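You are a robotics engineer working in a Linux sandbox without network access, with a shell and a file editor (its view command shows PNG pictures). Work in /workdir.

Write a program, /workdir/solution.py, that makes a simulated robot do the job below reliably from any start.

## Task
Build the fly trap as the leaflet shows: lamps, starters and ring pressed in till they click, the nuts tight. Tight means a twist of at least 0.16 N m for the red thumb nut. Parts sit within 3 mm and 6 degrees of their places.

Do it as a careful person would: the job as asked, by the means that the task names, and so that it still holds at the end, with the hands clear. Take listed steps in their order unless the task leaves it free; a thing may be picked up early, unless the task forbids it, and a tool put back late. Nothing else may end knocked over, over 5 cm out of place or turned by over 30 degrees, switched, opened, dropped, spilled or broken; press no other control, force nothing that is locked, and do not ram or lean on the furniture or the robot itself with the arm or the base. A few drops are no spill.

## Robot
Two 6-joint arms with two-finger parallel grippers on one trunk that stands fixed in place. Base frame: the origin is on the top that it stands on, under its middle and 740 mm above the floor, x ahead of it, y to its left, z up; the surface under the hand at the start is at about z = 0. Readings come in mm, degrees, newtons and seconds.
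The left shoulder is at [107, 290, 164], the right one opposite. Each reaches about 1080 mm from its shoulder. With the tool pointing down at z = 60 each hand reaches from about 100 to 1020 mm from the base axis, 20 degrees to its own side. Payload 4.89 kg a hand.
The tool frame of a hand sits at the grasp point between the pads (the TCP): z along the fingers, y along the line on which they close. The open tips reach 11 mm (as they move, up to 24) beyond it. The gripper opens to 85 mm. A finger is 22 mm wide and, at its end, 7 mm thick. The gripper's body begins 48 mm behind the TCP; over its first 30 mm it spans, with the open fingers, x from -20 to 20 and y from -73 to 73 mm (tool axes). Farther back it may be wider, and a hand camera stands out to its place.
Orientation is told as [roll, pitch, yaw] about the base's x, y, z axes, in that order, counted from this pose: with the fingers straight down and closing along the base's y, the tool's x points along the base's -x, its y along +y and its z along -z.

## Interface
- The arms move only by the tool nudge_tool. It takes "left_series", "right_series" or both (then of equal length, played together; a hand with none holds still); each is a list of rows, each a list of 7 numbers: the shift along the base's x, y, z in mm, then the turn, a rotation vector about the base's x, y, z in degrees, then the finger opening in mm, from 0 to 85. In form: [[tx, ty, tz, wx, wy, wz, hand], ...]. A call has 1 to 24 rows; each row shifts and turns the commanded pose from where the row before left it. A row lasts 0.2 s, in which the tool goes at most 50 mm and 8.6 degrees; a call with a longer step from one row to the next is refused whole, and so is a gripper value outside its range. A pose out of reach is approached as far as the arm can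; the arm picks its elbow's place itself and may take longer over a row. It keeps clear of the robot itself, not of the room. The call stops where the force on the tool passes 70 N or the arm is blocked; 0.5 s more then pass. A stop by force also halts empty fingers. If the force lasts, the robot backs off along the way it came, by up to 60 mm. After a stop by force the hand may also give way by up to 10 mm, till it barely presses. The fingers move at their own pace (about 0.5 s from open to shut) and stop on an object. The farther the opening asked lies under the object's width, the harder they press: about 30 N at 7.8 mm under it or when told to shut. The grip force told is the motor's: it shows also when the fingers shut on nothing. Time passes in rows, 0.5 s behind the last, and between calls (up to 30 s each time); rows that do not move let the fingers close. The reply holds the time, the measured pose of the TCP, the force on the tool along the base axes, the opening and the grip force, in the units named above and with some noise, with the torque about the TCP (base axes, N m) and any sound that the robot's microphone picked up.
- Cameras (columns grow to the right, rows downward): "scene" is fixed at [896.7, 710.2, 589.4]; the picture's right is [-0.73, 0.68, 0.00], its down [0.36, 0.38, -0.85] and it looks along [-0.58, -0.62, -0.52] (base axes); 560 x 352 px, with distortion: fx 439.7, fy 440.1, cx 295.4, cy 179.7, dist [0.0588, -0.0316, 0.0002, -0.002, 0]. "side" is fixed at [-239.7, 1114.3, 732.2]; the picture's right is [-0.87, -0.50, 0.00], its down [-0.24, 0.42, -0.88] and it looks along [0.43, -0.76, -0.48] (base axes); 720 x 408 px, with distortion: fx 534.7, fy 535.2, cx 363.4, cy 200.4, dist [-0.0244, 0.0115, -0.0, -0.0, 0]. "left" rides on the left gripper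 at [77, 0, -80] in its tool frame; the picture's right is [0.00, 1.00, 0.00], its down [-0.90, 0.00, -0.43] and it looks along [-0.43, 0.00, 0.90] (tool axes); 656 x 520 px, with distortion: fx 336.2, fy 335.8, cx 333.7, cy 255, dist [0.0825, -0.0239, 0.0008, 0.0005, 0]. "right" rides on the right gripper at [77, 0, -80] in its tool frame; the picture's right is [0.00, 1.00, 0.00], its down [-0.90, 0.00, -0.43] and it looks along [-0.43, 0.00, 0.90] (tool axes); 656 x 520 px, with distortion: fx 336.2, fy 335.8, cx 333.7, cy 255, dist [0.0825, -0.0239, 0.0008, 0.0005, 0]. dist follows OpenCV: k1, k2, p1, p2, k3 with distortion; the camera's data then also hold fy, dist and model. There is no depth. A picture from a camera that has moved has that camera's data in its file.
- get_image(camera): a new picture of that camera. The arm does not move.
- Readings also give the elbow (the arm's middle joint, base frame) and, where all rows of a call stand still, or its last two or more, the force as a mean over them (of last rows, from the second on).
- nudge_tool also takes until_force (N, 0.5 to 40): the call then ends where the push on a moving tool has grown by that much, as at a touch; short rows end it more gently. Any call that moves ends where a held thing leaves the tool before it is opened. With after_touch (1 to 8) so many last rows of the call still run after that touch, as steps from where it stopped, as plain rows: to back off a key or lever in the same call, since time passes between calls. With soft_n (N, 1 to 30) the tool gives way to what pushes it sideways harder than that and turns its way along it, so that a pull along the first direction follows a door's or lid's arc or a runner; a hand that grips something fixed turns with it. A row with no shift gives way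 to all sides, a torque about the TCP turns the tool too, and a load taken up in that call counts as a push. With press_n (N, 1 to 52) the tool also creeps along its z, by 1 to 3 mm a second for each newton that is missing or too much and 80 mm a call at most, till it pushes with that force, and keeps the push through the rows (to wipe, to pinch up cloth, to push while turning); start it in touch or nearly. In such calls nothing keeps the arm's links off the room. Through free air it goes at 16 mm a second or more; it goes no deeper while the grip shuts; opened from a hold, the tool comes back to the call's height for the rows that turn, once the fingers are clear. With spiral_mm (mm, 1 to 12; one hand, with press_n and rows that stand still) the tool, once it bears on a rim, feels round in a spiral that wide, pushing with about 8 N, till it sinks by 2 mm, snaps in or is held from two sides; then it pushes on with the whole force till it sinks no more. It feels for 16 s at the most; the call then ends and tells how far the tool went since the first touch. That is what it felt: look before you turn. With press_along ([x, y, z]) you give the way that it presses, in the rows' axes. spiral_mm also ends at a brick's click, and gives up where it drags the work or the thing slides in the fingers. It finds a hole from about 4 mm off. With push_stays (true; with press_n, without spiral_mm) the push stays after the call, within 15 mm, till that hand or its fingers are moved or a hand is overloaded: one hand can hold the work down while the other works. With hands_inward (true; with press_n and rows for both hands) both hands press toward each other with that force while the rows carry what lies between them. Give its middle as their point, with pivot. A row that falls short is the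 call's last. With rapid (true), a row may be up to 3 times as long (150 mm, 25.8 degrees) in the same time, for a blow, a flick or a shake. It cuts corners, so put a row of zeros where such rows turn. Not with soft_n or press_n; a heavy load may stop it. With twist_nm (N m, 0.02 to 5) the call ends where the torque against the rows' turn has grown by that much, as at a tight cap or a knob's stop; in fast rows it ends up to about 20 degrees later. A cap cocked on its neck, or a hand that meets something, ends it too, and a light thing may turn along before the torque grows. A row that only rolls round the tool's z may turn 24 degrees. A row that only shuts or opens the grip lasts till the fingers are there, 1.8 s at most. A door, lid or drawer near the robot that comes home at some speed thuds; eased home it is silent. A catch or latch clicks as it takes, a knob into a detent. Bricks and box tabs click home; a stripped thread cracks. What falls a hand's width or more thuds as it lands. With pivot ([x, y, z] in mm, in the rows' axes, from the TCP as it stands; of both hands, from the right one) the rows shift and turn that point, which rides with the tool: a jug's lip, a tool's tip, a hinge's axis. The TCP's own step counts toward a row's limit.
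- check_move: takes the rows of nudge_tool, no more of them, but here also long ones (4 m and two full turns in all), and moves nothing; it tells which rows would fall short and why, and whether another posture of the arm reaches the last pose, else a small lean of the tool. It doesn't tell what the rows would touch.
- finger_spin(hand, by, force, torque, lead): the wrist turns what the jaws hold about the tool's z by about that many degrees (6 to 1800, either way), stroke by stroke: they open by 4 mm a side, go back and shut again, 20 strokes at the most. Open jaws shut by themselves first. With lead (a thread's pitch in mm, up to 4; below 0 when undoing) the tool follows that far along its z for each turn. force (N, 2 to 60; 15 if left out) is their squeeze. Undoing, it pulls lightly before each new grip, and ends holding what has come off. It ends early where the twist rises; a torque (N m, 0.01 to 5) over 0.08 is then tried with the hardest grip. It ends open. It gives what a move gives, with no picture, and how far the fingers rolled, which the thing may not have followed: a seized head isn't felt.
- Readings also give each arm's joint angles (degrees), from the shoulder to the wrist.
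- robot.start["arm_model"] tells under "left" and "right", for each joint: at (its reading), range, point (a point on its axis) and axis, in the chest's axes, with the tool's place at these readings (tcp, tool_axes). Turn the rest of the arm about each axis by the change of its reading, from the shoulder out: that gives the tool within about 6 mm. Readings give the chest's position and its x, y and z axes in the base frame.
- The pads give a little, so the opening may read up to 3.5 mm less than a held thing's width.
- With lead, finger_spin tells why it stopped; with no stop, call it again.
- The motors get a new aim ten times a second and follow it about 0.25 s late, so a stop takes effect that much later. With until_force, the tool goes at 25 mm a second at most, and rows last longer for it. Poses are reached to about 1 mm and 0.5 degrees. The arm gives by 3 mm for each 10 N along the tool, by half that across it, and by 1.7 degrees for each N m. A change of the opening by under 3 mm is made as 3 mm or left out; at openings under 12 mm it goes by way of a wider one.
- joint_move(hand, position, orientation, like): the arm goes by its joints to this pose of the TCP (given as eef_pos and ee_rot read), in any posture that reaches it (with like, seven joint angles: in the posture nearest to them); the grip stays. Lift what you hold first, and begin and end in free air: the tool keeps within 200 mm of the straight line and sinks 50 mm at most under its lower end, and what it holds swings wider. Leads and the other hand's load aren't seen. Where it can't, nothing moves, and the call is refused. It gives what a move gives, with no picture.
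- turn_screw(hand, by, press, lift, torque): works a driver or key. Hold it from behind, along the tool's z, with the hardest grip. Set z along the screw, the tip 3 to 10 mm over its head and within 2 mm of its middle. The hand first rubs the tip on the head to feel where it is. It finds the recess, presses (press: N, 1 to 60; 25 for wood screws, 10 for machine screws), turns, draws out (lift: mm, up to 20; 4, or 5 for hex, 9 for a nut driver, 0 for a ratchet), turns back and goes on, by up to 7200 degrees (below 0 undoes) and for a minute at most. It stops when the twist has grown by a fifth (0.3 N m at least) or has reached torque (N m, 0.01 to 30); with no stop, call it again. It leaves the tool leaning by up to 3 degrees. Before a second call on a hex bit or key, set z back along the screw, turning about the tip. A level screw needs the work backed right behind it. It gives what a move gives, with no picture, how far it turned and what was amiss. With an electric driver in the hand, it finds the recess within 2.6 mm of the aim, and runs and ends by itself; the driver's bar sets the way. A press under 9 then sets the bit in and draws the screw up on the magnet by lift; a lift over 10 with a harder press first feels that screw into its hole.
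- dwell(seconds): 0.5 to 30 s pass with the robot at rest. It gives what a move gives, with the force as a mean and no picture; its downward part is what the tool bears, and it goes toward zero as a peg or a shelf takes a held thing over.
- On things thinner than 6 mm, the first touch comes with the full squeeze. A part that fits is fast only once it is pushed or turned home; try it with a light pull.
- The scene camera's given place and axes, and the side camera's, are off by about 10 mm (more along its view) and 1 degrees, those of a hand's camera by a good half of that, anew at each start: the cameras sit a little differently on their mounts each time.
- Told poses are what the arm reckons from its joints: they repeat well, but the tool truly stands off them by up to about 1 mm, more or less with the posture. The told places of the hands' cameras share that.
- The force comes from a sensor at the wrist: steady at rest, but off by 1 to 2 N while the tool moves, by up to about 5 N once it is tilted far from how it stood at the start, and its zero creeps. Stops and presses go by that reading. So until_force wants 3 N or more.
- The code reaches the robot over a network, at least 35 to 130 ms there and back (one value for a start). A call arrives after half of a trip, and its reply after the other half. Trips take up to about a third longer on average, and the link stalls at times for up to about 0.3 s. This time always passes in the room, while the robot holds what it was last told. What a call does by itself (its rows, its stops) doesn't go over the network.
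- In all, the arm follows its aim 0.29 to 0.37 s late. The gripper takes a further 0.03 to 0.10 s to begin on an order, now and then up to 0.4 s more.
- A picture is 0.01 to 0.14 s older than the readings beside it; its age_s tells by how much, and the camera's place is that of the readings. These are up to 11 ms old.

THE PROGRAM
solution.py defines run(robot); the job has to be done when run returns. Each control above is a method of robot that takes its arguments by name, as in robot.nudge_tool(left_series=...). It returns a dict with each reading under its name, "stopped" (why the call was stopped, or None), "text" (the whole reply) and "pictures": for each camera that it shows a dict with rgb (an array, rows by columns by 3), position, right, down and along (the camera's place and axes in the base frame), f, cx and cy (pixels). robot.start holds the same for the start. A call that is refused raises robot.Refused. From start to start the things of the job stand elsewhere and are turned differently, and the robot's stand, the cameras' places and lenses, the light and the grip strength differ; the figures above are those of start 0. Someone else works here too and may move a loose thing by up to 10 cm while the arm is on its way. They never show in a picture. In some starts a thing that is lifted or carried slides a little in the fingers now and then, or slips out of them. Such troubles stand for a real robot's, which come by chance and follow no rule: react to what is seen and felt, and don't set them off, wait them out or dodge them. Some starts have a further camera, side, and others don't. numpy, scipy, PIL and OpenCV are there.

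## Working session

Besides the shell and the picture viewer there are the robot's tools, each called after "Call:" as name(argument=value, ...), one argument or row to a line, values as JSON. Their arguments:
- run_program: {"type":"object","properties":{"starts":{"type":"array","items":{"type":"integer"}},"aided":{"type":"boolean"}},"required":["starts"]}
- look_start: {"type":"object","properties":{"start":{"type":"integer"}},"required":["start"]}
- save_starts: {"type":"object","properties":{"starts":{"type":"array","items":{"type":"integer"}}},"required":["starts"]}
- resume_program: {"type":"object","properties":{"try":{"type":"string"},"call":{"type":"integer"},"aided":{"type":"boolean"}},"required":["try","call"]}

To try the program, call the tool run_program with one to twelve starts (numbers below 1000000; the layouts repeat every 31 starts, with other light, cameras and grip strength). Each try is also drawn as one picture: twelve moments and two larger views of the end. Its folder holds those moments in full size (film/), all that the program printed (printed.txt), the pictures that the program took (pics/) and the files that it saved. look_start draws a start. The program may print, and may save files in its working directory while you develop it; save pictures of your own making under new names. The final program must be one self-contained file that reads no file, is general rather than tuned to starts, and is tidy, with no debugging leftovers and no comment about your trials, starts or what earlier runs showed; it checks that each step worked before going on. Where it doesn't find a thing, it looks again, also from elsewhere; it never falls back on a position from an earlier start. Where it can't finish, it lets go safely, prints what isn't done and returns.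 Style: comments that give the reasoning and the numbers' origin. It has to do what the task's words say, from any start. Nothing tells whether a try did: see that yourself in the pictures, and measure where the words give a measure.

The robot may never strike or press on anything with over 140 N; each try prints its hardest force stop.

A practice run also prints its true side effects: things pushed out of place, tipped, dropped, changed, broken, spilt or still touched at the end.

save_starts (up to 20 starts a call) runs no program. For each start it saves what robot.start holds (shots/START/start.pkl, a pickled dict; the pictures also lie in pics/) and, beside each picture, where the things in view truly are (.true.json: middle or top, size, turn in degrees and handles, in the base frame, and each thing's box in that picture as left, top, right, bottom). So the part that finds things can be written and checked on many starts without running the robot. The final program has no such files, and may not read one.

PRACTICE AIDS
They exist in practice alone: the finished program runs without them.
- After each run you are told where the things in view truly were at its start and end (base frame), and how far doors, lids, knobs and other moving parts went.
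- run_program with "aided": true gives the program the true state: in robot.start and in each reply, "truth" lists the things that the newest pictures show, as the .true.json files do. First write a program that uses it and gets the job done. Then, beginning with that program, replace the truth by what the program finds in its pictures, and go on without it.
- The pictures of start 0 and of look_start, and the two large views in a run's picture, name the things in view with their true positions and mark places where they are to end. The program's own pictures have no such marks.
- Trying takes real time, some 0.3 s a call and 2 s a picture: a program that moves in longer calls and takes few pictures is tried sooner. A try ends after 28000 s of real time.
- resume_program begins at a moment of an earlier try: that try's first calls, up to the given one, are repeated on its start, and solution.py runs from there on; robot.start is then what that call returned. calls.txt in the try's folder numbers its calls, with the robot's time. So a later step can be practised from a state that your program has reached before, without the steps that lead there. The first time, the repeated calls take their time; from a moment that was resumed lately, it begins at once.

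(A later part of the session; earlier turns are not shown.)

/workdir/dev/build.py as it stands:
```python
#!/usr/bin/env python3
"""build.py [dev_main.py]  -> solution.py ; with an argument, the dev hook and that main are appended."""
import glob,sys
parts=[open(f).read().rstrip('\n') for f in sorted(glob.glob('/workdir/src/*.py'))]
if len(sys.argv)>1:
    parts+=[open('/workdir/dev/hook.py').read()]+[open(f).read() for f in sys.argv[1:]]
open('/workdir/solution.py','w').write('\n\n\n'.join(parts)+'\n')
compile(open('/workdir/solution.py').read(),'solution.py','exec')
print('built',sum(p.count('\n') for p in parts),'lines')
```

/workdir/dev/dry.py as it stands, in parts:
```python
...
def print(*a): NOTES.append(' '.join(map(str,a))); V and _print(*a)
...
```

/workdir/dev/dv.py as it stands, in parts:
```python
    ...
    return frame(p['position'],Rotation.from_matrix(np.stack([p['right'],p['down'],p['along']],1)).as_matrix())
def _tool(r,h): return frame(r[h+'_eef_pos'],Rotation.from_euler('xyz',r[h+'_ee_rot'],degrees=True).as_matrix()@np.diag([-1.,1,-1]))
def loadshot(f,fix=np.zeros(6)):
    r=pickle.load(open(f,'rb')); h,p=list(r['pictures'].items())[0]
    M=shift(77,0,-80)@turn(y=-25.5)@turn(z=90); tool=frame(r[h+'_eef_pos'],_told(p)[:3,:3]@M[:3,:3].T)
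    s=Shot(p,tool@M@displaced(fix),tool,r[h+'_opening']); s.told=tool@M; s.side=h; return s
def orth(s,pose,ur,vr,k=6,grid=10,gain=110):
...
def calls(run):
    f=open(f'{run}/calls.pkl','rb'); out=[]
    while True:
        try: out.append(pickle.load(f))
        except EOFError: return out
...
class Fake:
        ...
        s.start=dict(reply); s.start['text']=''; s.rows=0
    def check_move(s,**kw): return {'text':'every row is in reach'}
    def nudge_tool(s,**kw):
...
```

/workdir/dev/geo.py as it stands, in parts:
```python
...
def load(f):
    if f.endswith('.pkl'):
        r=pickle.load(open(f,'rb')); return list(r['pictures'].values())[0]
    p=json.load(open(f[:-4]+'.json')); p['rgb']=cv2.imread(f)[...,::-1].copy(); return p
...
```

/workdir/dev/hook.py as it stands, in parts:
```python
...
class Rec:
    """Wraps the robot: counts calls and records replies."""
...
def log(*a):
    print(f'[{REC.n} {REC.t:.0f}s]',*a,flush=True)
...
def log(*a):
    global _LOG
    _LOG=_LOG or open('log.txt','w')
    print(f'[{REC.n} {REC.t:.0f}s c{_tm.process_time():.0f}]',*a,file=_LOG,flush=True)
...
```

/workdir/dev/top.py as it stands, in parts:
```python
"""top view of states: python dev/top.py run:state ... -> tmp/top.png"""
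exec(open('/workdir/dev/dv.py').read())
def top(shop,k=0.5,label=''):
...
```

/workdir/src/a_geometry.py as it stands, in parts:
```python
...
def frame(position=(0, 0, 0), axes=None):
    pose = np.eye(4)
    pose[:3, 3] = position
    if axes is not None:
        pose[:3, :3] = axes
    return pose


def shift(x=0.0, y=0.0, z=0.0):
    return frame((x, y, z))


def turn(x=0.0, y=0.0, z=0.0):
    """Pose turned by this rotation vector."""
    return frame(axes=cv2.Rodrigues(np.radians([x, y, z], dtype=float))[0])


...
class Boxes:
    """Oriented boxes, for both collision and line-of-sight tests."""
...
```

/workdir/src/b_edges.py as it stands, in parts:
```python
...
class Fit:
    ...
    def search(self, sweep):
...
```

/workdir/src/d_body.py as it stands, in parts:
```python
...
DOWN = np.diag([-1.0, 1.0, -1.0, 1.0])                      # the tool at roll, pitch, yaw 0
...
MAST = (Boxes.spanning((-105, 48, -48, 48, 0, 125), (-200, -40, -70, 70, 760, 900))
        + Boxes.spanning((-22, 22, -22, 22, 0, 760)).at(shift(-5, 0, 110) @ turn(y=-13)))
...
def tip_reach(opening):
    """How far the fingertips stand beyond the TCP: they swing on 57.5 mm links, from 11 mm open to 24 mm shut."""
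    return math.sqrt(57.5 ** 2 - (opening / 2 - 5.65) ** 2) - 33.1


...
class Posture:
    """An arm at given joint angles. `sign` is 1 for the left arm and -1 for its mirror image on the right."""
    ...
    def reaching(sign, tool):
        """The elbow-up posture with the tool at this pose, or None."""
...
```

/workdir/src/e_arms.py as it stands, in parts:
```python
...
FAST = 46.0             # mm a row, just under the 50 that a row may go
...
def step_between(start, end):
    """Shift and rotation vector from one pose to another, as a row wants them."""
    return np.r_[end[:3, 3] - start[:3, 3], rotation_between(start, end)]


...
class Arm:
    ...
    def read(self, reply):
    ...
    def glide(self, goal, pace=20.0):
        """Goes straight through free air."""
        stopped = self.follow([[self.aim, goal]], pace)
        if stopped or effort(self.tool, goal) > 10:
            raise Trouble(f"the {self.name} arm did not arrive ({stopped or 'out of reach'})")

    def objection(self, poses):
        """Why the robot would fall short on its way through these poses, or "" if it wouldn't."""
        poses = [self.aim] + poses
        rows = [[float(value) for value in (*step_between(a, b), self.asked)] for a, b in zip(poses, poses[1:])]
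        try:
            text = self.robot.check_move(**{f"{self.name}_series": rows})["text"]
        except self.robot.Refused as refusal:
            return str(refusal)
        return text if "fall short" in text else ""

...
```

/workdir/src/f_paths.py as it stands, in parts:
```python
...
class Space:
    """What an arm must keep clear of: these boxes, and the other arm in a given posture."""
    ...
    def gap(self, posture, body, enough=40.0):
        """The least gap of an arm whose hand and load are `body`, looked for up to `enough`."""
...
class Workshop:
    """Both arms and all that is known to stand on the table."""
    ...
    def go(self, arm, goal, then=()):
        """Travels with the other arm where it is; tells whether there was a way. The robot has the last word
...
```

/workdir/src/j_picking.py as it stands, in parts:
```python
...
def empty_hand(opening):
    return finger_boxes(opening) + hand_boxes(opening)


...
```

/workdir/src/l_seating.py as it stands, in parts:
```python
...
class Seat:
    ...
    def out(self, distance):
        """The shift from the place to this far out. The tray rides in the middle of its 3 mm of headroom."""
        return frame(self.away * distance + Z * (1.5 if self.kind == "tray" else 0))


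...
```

```bash
cd /workdir && sed -n '/SEAT 3 /,/SEAT 5 /p' runs/026_start11/log.txt | grep -v "fit_trap\|genexpr\|STATE\|fit_held\|stop on\|look_at_seat" | sed 's/+-.*//' | cut -c1-150; grep -B8 -A8 "nut can't" runs/026_start11/log.txt | grep -v "fit_trap\|genexpr\|STATE" | sed 's/+-.*//' | cut -c1-150
```

```text
[216 329s c22] SEAT 3 starter build_in real 503
[222 337s c22]     fit_resting < look_again [222] [0.95] 58 [ 0.33  0.52 -0.05 -0.01  0.    0.98] 
[230 347s c22]     fit_resting < look_again [230] [0.99] 72 [ 0.09 -0.12 -0.02  0.   -0.01 -0.31] 
[237 364s c23]     fit_resting < look_again [237] [1.] 86 [ 0.59  0.24  0.05 -0.    0.    0.03] 
[241 371s c23]   picked right 21.2 cost 0.0 F [ 0.  -0.2 -0.5]
[251 387s c24]     fit_resting < hand_over [251] [0.88] 72 [ 0.05 -0.05 -0.1   0.12 -0.07  0.05] 
[256 395s c24]   handed to left 21.2
[261 410s c24]   hover left watched True [ -7.39  65.53  65.9   -0.13  -0.15 179.91]
[273 426s c25]   > left nudge_tool ['heard: snap', 'stopped in row 12 (left hand): touch']
[279 432s c25]   seat out -0.1
[279 432s c25] SEAT 4 starter build_in real 655
[286 445s c26]     fit_resting < look_again [286] [1.] 58 [ 0.21 -0.09 -0.07 -0.01  0.   -1.14] 
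[311 481s c30]   dragged starter [208.22 400.83  10.39]
[326 502s c31]     fit_resting < look_again [326] [0.] 33 [0. 0. 0. 0. 0. 0.] 
[326 502s c31]   found starter [158.24 372.7   10.5 ] [-1.  0. -0.]
[326 502s c31] build_in:2222 / take:2192
[326 502s c31] PRINT starter: the starter had to be moved first
[330 508s c31]     fit_resting < look_again [330] [1.] 72 [-0.13  0.16 -0.06 -0.01  0.   -0.27] 
[349 544s c36]   dragged starter [210.07 402.85  10.43]
[364 564s c37]     fit_resting < look_again [364] [0.] 32 [0. 0. 0. 0. 0. 0.] 
[364 564s c37]   found starter [158.5  372.77  10.5 ] [-1.  0. -0.]
[364 564s c37] build_in:2222 / take:2192
[364 564s c37] PRINT starter: the starter had to be moved first
[368 570s c37]     fit_resting < look_again [368] [0.99] 72 [-0.37  0.14 -0.07 -0.01  0.   -0.18] 
[391 606s c42]   dragged starter [210.09 402.91  10.42]
[406 626s c43]     fit_resting < look_again [406] [0.] 32 [0. 0. 0. 0. 0. 0.] 
[406 626s c43]   found starter [158.75 373.8   10.5 ] [-1.  0. -0.]
[406 626s c43] build_in:2222 / take:2192
[406 626s c43] PRINT starter: the starter had to be moved first
[410 632s c43]     fit_resting < look_again [410] [1.] 72 [ 0.08  0.46 -0.08 -0.01  0.   -0.06] 
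[433 669s c49]   dragged starter [210.79 404.26  10.42]
[448 689s c49]     fit_resting < look_again [448] [0.] 31 [0. 0. 0. 0. 0. 0.] 
[448 689s c50]   found starter [159.52 375.08  10.49] [-1.  0.  0.]
[448 689s c50] build_in:2222 / take:2192
[448 689s c50] PRINT starter: the starter had to be moved first
[452 696s c50]     fit_resting < look_again [452] [1.] 72 [-0.03  0.37 -0.07 -0.01  0.   -0.8 ] 
[460 705s c51]     fit_resting < look_again [460] [1.] 72 [-1.31 -0.36  0.14  0.   -0.   -0.57] 
[464 712s c51]   > right nudge_tool ['right hand out of reach, approached as far as the arm can: row 4 (row ']
[464 712s c51] build_in:2222 / take:2191 / move_aside:2100 / wrapper:2415 / pick:1607 / glide:806
[464 712s c51] PRINT starter: the right arm did not arrive (out of reach)
[475 723s c51]   set down right [240.  391.9  64.6]
[480 731s c51]     fit_resting < look_again [480] [1.] 72 [ 1.62  0.11 -0.1  -0.01  0.    0.44] 
[485 740s c52]     fit_resting < look_again [485] [1.] 73 [-0.55 -0.21  0.07  0.   -0.   -0.13] 
[489 748s c52]   picked right 36.0 cost 2.0 F [-0.1 -0.5 -0.5]
[495 759s c52]   set down right [295.9 473.3  74.7]
[495 759s c52] build_in:2222 / take:2192
[495 759s c52] PRINT starter: the starter had to be moved first
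[503 777s c53]     fit_resting < look_again [503] [1.] 72 [ 0.51 -0.97 -0.07  0.   -0.01  0.01] 
[507 784s c53]     fit_resting < look_again [507] [1.] 77 [ 0.15  0.1   0.03 -0.    0.   -0.06] 
[511 791s c53]   picked left 20.8 cost 1.0 F [0.7 0.2 0. ]
[519 802s c53]     fit_resting < hand_over [519] [0.93] 72 [-0.24 -0.1   0.13  0.11 -0.14 -0.1 ] 
[524 810s c53]   handed to right 21.2
[528 818s c53]   hover right watched True [ -7.99 -66.23  66.83  -0.08  -0.02   0.08]
[540 834s c54]   > right nudge_tool ['heard: snap', 'stopped in row 12 (right hand): touch']
[546 840s c55]   seat out -0.1
[546 840s c55] SEAT 5 card build_in real 1166
[995 1522s c91]     fit_resting < look_at_seat [993, 995] [1.   0.95] 126 [-0.23 -0.32 -1.49 -0.08  0.14  0.19] 
[995 1522s c91]   seat out 6.1
[995 1522s c91] SEAT 17 nut build_in real 2383
[1001 1530s c91]     fit_resting < look_again [1001] [0.96] 70 [-0.54 -0.21 -0.   -0.    0.    3.5 ] 
[1005 1537s c91]   picked left 24.1 cost 3.2 F [1.9 2.4 1.9]
[1005 1537s c91] build_in:2225 / put_in:1975 / wrapper:2415 / hover:1841
[1005 1537s c91] PRINT nut: the nut can't be put in as it is held
[1011 1547s c91]   set down left [ 217.5 -390.1   64.6]
[1015 1551s c92]     fit_resting < look_again [1015] [0.99] 69 [ 0.46 -0.7   0.01 -0.    0.    2.  ] 
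[1019 1558s c92]   picked left 24.1 cost 2.1 F [1.2 0.3 1.3]
[1024 1570s c93]   hover left watched True [-53.61  93.69 192.12  -0.08   0.17 150.08]
[1028 1573s c93]     fit_held < measure_grip [1026, 1028] [0.89 1.  ] 113 [-0.21 -0.03  0.18 -0.    0.45 -0.  ] 
```

```bash
cd /workdir && python - <<'EOF'
exec(open('dev/dv.py').read())
C=calls('runs/026_start11')
for n in list(range(286,312))+list(range(452,476)):
    name,kw,r=C[n]
    if name=='check_move':
        if 'fall short' in r['text']: print(n,list(kw)[0][:5],r['text'][:260].replace('\n',' / '))
    elif name=='nudge_tool':
        h=list(kw)[0].split('_')[0]; print(n,h,r[h+'_eef_pos'],r[h+'_ee_rot'],r[h+'_opening'],(r['stopped'] or '')[:40], [l for l in r['text'].split('\n') if 'reach' in l][:1])
EOF
sed -n 60,100p dev/dv.py
```

```text
288 left [-6.7, 151.8, 338.2] [0.1, -0.2, 25.0] 85.2  []
289 right right hand would fall short: row 16, 17 (row 16: the arm would meet the robot's body; short by 5.0 mm and 1.0 degrees; no clear posture reaches the last pose from here)
290 right right hand would fall short: row 16, 17 (row 16: the arm would meet the robot's body; short by 5.0 mm and 1.0 degrees; no clear posture reaches the last pose from here)
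291 right right hand would fall short: row 16, 17 (row 16: the arm would meet the robot's body; short by 5.0 mm and 1.0 degrees; no clear posture reaches the last pose from here)
292 right right hand would fall short: row 16, 17 (row 16: the arm would meet the robot's body; short by 5.0 mm and 1.0 degrees; no clear posture reaches the last pose from here)
294 right [411.7, -346.3, 422.7] [0.2, 0.0, -50.8] 0.0  []
296 right [411.7, -346.3, 422.7] [0.2, 0.0, -50.8] 0.0  []
298 right [411.7, -346.3, 422.7] [0.2, 0.0, -50.8] 0.0  []
300 right [411.3, -345.7, 422.6] [-0.2, -0.1, -50.4] 0.0  []
302 right [411.3, -345.7, 422.6] [-0.2, -0.1, -50.4] 0.0  []
304 right [411.3, -345.7, 422.6] [-0.2, -0.1, -50.4] 0.0  []
306 right [484.4, 28.5, 322.0] [19.0, 7.2, 59.7] 0.0  []
307 right [168.7, 370.7, 102.3] [0.0, -30.0, 179.9] 0.0  []
308 right [168.7, 370.9, 56.5] [0.0, -30.0, 179.9] 0.0  []
309 right [169.6, 371.0, 43.5] [-0.1, -30.0, 179.9] 0.0 stopped in row 13 (right hand): the forc []
310 right [219.5, 400.5, 26.4] [0.0, -30.2, 179.9] 0.0  []
311 right [220.1, 400.4, 64.8] [-0.1, -30.0, 179.9] 0.0  []
453 right right hand would fall short: row 3, 4 (row 3: the arm would meet the robot's body; short by 7.0 mm and 3.0 degrees; no clear posture reaches the last pose from here)
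454 right right hand would fall short: row 3, 4 (row 3: the arm would meet the robot's body; short by 7.0 mm and 3.0 degrees; no clear posture reaches the last pose from here)
455 right right hand would fall short: row 3, 4 (row 3: the arm would meet the robot's body; short by 7.0 mm and 3.0 degrees; no clear posture reaches the last pose from here)
457 right [187.5, 349.4, 239.7] [3.0, -32.2, 133.9] 50.4  []
458 right [207.8, 373.2, 71.9] [0.1, -37.9, 176.4] 50.4  []
459 right [207.9, 373.2, 71.9] [0.1, -37.9, 176.4] 50.4  []
461 right [186.9, 373.3, 46.4] [0.1, -37.9, 175.9] 50.4  []
462 right [168.8, 374.5, 25.0] [0.2, -37.9, 175.9] 50.4  []
463 right [169.2, 374.4, 25.4] [0.1, -37.9, 175.9] 36.0  []
464 right [169.3, 374.4, 38.2] [0.1, -37.9, 175.9] 36.0  ["right hand out of reach, approached as far as the arm can: row 4 (row 4: the arm would meet the robot's body; short by 5.0 mm and 0.0 degrees)"]
465 right right hand would fall short: row 1 (row 1: the arm would meet the robot's body; short by 17.0 mm and 0.0 degrees; another posture of the arm reaches the last pose)
466 right right hand would fall short: row 1, 2, 3, 4 (row 1: the arm would meet the robot's body; short by 13.0 mm and 0.0 degrees; another posture of the arm reaches the last pose)
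467 right right hand would fall short: row 1, 2 (row 1: the arm would meet the robot's body; short by 16.0 mm and 0.0 degrees; another posture of the arm reaches the last pose)
468 right right hand would fall short: row 1, 2, 3, 4 (row 1: the arm would meet the robot's body; short by 22.0 mm and 0.0 degrees; another posture of the arm reaches the last pose)
469 right right hand would fall short: row 1, 2 (row 1: the arm would meet the robot's body; short by 24.0 mm and 0.0 degrees; another posture of the arm reaches the last pose)
471 right [209.1, 394.2, 55.1] [0.1, -37.9, 175.4] 36.0  []
472 right [209.3, 394.2, 37.4] [0.1, -37.8, 175.4] 36.0  []
473 right [209.5, 394.0, 25.4] [0.0, -37.9, 175.9] 36.0 stopped in row 16 (right hand): the forc []
474 right [209.5, 394.0, 25.4] [0.0, -37.9, 175.9] 50.1  []
475 right [240.0, 391.9, 64.6] [0.0, -37.8, 175.9] 50.1  []
    class Refused(Exception): pass
    def __init__(s,reply):
        s.start=dict(reply); s.start['text']=''; s.rows=0
    def check_move(s,**kw): return {'text':'every row is in reach'}
    def nudge_tool(s,**kw):
        r=s.start
        for h,sg in (('left',1),('right',-1)):
            if h+'_series' in kw:
                t=_tool(r,h)
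                for row in kw[h+'_series']: t=stepped(t,np.array(row[:6])); s.rows+=1
                p=Posture.reaching(sg,t)
                r[h+'_eef_pos']=t[:3,3]; r[h+'_ee_rot']=Rotation.from_matrix((t@DOWN)[:3,:3]).as_euler('xyz',degrees=True)
                if p: r[h+'_joint angles']=np.insert(p.joints,2,0)
                r[h+'_opening']=max(row[6],getattr(s,h+'_width',0))
        r['stopped']=None
        return r
def offline(run,name,n=None):
    st=pickle.load(open(f'/workdir/runs/{run}/state_{name}.pkl','rb'))
    if 'reply' in st and n is None: reply=st['reply']
    else:
        C=calls(f'/workdir/runs/{run}'); reply=[c[2] for c in C[:n or st['n']] if 'left_eef_pos' in c[2]][-1]
    shop=Workshop(Fake(reply)); shop.wall=st['wall']; shop.unseen=Boxes()
    for d in st['things']:
        t=Thing(d['kind'],d['pose']); t.__dict__.update(d); shop.things.append(t)
    shop.base=[t for t in shop.things if t.kind=='base'][0]
    for t in shop.things: t.support=shop.base if getattr(t,'on_base',None) is not None else None if t.support is None else shop.things[t.support]
    for a,d in zip(shop.arms,st['arms']):
        a.camera_fix,a.asked,a.grip=d['fix'],d['asked'],d['grip']
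        if d['held'] is not None: a.held=shop.things[d['held']]; a.hold=Hold.__new__(Hold); a.hold.__dict__.update(d['hold'])
    return shop
def run_shots(run,state=None):
    """Calibrated shots of a run by call number (works for resumed runs too)."""
    run='/workdir/runs/'+run; C=calls(run)
    st=pickle.load(open(sorted(glob.glob(run+'/state_*.pkl'))[0],'rb')); fix=dict(zip(('left','right'),[a['fix'] for a in st['arms']]))
    L=pickle.load(open(f'{run}/shots.pkl','rb'))
    off=min(int(os.path.basename(f)[1:5]) for f in glob.glob(run+'/c[0-9]*.png'))-[k for k,c in enumerate(C) if c[2].get('pictures') and k][0]
    class Lazy(dict):
        def __missing__(s,m):
            n,h,tool,op,mm,hv,ax=[l for l in L if l[0]==m][0]
            p=dict(C[n-off][2]['pictures'][h]); p['rgb']=cv2.imread(f'{run}/c{n:04d}_{h}.png')[...,::-1].copy()
            t=Shot(p,tool@MOUNT@displaced(fix[h]),tool,op); t.robot=Boxes(mm,hv,ax); t.n=n; t.side=h; s[m]=t; return t
```

```bash
cd /workdir && cat > dev/x_foot.py <<'EOF'
import re
def run(robot):
    global REC
    REC=Rec(robot); shop=Workshop(REC); out=[]
    for a in shop.arms: a.glide(shift(z=max(5.0,420-a.tool[2,3]))@a.tool,FAST)
    shop.unseen=Boxes()
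    foot=np.array([60.,420,0])
    for arm,pans in ((shop.right,(-100,15)),(shop.left,(None,))):
      for pan in pans:
        if pan is None:
            shop.go(shop.right,Posture(-1,[-10,-20,95,75,90,0])); shop.go(shop.left,Posture.reaching(1,shift(400,400,350)@DOWN))
        else:
            log(shop.go(shop.left,Posture(1,[pan,-20,52,32,90,0])), shop.go(shop.right,Posture.reaching(-1,shift(420,60,350)@DOWN)))
        for phi,lean,yaw,h,op in itertools.product((-45,0),(0,25,38,50),(0,90,180),(5,40),(13,50)):
            if pan==15 and (op==13 or h==40): continue
            if lean==0 and yaw==180 and 0: continue
            def tool(r): return frame(foot+turn(z=phi)[:3,0]*r+h*Z)@turn(z=phi)@turn(y=lean)@turn(z=yaw)@DOWN@shift(z=-tip_reach(op))
            rs=np.arange(250,60,-9.0)
            poses=[arm.aim,shift(z=150)@tool(280)]+[tool(r) for r in rs]
            rows=[[float(v) for v in (*step_between(a,b),op)] for a,b in zip(poses,poses[1:])]
            try: t=REC.check_move(**{f'{arm.name}_series':rows})['text']
            except Exception as e: t='ERR '+str(e)
            out.append((arm.name,pan,phi,lean,yaw,h,op,t,arm.other.posture.joints))
    _pk.dump(out,open('foot.pkl','wb'))
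EOF
python dev/build.py dev/x_foot.py
```

```text
built 2409 lines
```

Call:
run_program(
  starts=[0],
  aided=true,
)

```text
start 0: the program ran to its end; ended at 35 s after 228 calls; force stops 0; side effects: none; picture: runs/027_start0/film.png
truly, at the start (base frame, mm): wide grille middle [483.0, 280.0, 59.0], turned -90.0 degrees; narrow grille middle [411.0, 341.0, 59.0], turned -90.0 degrees; wide grille middle [519.0, 280.0, 59.0], turned -90.0 degrees; narrow grille middle [411.0, 219.0, 59.0], turned -90.0 degrees; yellow trap card middle [447.0, 280.0, 59.0], turned -90.0 degrees; grooved post middle [347.0, 362.0, 72.0], turned -96.0 degrees; grooved post middle [343.0, 327.0, 72.0], turned -96.0 degrees; grooved post middle [340.0, 291.0, 72.0], turned -96.0 degrees; grooved post middle [336.0, 255.0, 72.0], turned -96.0 degrees; fly trap roof middle [438.0, -331.0, 12.0], turned -97.0 degrees; orange catch tray middle [183.0, -118.0, 10.0], turned -110.0 degrees; blue lamp middle [382.0, 473.0, 8.0], turned 118.0 degrees; lamp starter middle [241.0, 363.0, 11.0], turned -93.0 degrees; blue lamp middle [607.0, 285.0, 8.0], turned -172.0 degrees; lamp starter middle [535.0, 24.0, 11.0], turned 163.0 degrees; red thumb nut middle [229.0, -443.0, 8.0], turned -57.0 degrees
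truly, at the end (base frame, mm): wide grille middle [483.0, 280.0, 59.0], turned -90.0 degrees; narrow grille middle [411.0, 341.0, 59.0], turned -90.0 degrees; wide grille middle [519.0, 280.0, 59.0], turned -90.0 degrees; narrow grille middle [411.0, 219.0, 59.0], turned -90.0 degrees; yellow trap card middle [447.0, 280.0, 59.0], turned -90.0 degrees; grooved post middle [347.0, 362.0, 72.0], turned -96.0 degrees; grooved post middle [343.0, 327.0, 72.0], turned -96.0 degrees; grooved post middle [340.0, 291.0, 72.0], turned -96.0 degrees; grooved post middle [336.0, 255.0, 72.0], turned -96.0 degrees; fly trap roof middle [438.0, -331.0, 12.0], turned -97.0 degrees; orange catch tray middle [183.0, -118.0, 10.0], turned -110.0 degrees; blue lamp middle [382.0, 473.0, 8.0], turned 118.0 degrees; lamp starter middle [241.0, 363.0, 11.0], turned -93.0 degrees; blue lamp middle [607.0, 285.0, 8.0], turned -172.0 degrees; lamp starter middle [535.0, 24.0, 11.0], turned 163.0 degrees; red thumb nut middle [229.0, -443.0, 8.0], turned -57.0 degrees
```

```bash
cd /workdir && cat runs/027_start0/log.txt | tail -3; cat > dev/foot.py <<'EOF'
exec(open('dev/dv.py').read())
import re
D=pickle.load(open('runs/027_start0/foot.pkl','rb')); foot=np.array([60.,420,0]); rs=np.arange(250,60,-9.0)
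def tool(r,phi,lean,yaw,h,op): return frame(foot+turn(z=phi)[:3,0]*r+h*Z)@turn(z=phi)@turn(y=lean)@turn(z=yaw)@DOWN@shift(z=-tip_reach(op))
R=[]
for name,pan,phi,lean,yaw,h,op,t,oj in D:
    m=re.search(r'\(row (\d+): ([^;]*); short by ([\d.]+) mm',t)
    if not m: R.append((name,pan,phi,lean,yaw,h,op,60,'ok',oj)); continue
    k=int(m[1])-2; R.append((name,pan,phi,lean,yaw,h,op,rs[k]+min(9,float(m[3])) if k>0 else 999,m[2][-9:],oj))
if __name__=='__main__':
  for name,pan in (('right',-100),('right',15),('left',None)):
    for phi in (-45,0):
        print(name,pan,'phi',phi)
        for lean in (0,25,38,50):
            line=''
            for yaw in (0,90,180):
                for r in R:
                    if r[:5]==(name,pan,phi,lean,yaw):
                        sg=1 if name=='left' else -1; sp=Space(MAST,Posture(-sg,r[9]),empty_hand(85))
                        mine=next((x for x in np.arange(250,60,-3.) if sp.gap(Posture.reaching(sg,tool(x,*r[2:7])),empty_hand(r[6]),6)<1),60)
                        line+=f' {r[7]:.0f}{r[8][-4]}/{mine:.0f}'
                line+=' |'
            print('  lean',lean,line)
EOF
python dev/foot.py; python -c "
exec(open('dev/foot.py').read().replace('__main__','x')); print({r[8] for r in R})"
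```

```text
[6 8s c0] True True
[106 22s c1] True True
right -100 phi -45
  lean 0  181 /220 178 /220 999 /220 999 /220 | 178b/205 178b/202 999 /220 999 /220 | 163 /205 160 /202 999 /220 999 /220 |
  lean 25  127 /163 127 /163 129 /166 130 /169 | 145b/127 148b/127 142b/145 142b/145 | 91b/115 88b/115 113 /127 113 /127 |
  lean 38  91 /133 94 /136 97 /133 100 /136 | 133b/103 138b/103 105 /124 133b/124 | 82b/88 82b/88 88b/100 93b/103 |
  lean 50  73b/103 73b/106 87b/103 88b/106 | 124b/85 129b/97 86 /103 87 /103 | 73b/79 73b/76 87b/79 88b/79 |
right -100 phi 0
  lean 0  999 /250 999 /250 999 /250 999 /250 | 999 /250 999 /250 999 /250 999 /250 | 999 /250 999 /250 999 /250 999 /250 |
  lean 25  999d/250 999d/250 999d/250 999d/250 | 999d/250 999d/250 999d/250 999d/250 | 999d/250 999d/250 999d/250 999d/250 |
  lean 38  999d/250 999d/250 999d/250 999d/250 | 999d/250 999d/250 999d/250 999d/250 | 999d/250 999d/250 999d/250 999d/250 |
  lean 50  999d/250 999d/250 999d/250 999d/250 | 999d/250 999d/250 999d/250 999d/250 | 999d/250 999d/250 999d/250 999d/250 |
right 15 phi -45
  lean 0  181 /211 | 178b/172 | 141 /166 |
  lean 25  124 /157 | 148b/121 | 88b/106 |
  lean 38  91 /127 | 138b/103 | 82b/79 |
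  lean 50  73b/100 | 129b/97 | 73b/76 |
right 15 phi 0
  lean 0  178 /187 | 178b/148 | 136 /142 |
  lean 25  999d/250 | 999d/250 | 999d/250 |
  lean 38  999d/250 | 999d/250 | 999d/250 |
  lean 50  999d/250 | 999d/250 | 999d/250 |
left None phi -45
  lean 0  248b/250 250b/250 211b/238 214b/241 | 248b/250 250b/250 211b/238 214b/241 | 249b/250 250b/250 211b/238 214b/241 |
  lean 25  124b/142 124b/145 124b/145 127b/148 | 145b/142 147b/145 142b/127 142b/127 | 121b/142 124b/145 124b/115 124b/115 |
  lean 38  999 /109 999 /112 999 /109 999 /112 | 999 /91 999 /103 999 /100 999 /103 | 999 /91 999 /94 999 /82 999 /85 |
  lean 50  999 /79 999 /82 999 /79 999 /79 | 999 /85 999 /97 999 /85 999 /97 | 999 /79 999 /76 999 /79 999 /76 |
left None phi 0
  lean 0  248b/250 250b/250 210b/238 214b/241 | 248b/250 250b/250 210b/238 214b/241 | 999d/250 999d/250 999d/238 999d/241 |
  lean 25  124b/142 124b/145 124b/145 127b/148 | 142b/142 145b/145 141b/127 142b/127 | 999d/142 999d/145 999d/115 999d/115 |
  lean 38  88b/109 88b/112 94b/109 96b/112 | 133b/91 136b/103 105b/100 106b/103 | 999d/91 999d/94 999d/82 999d/85 |
  lean 50  70b/79 70b/82 85b/79 87b/79 | 124b/85 124b/97 86b/85 87b/97 | 999d/79 999d/76 999d/79 999d/76 |
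{'other arm', 'shoulder)', "ot's body"}
```

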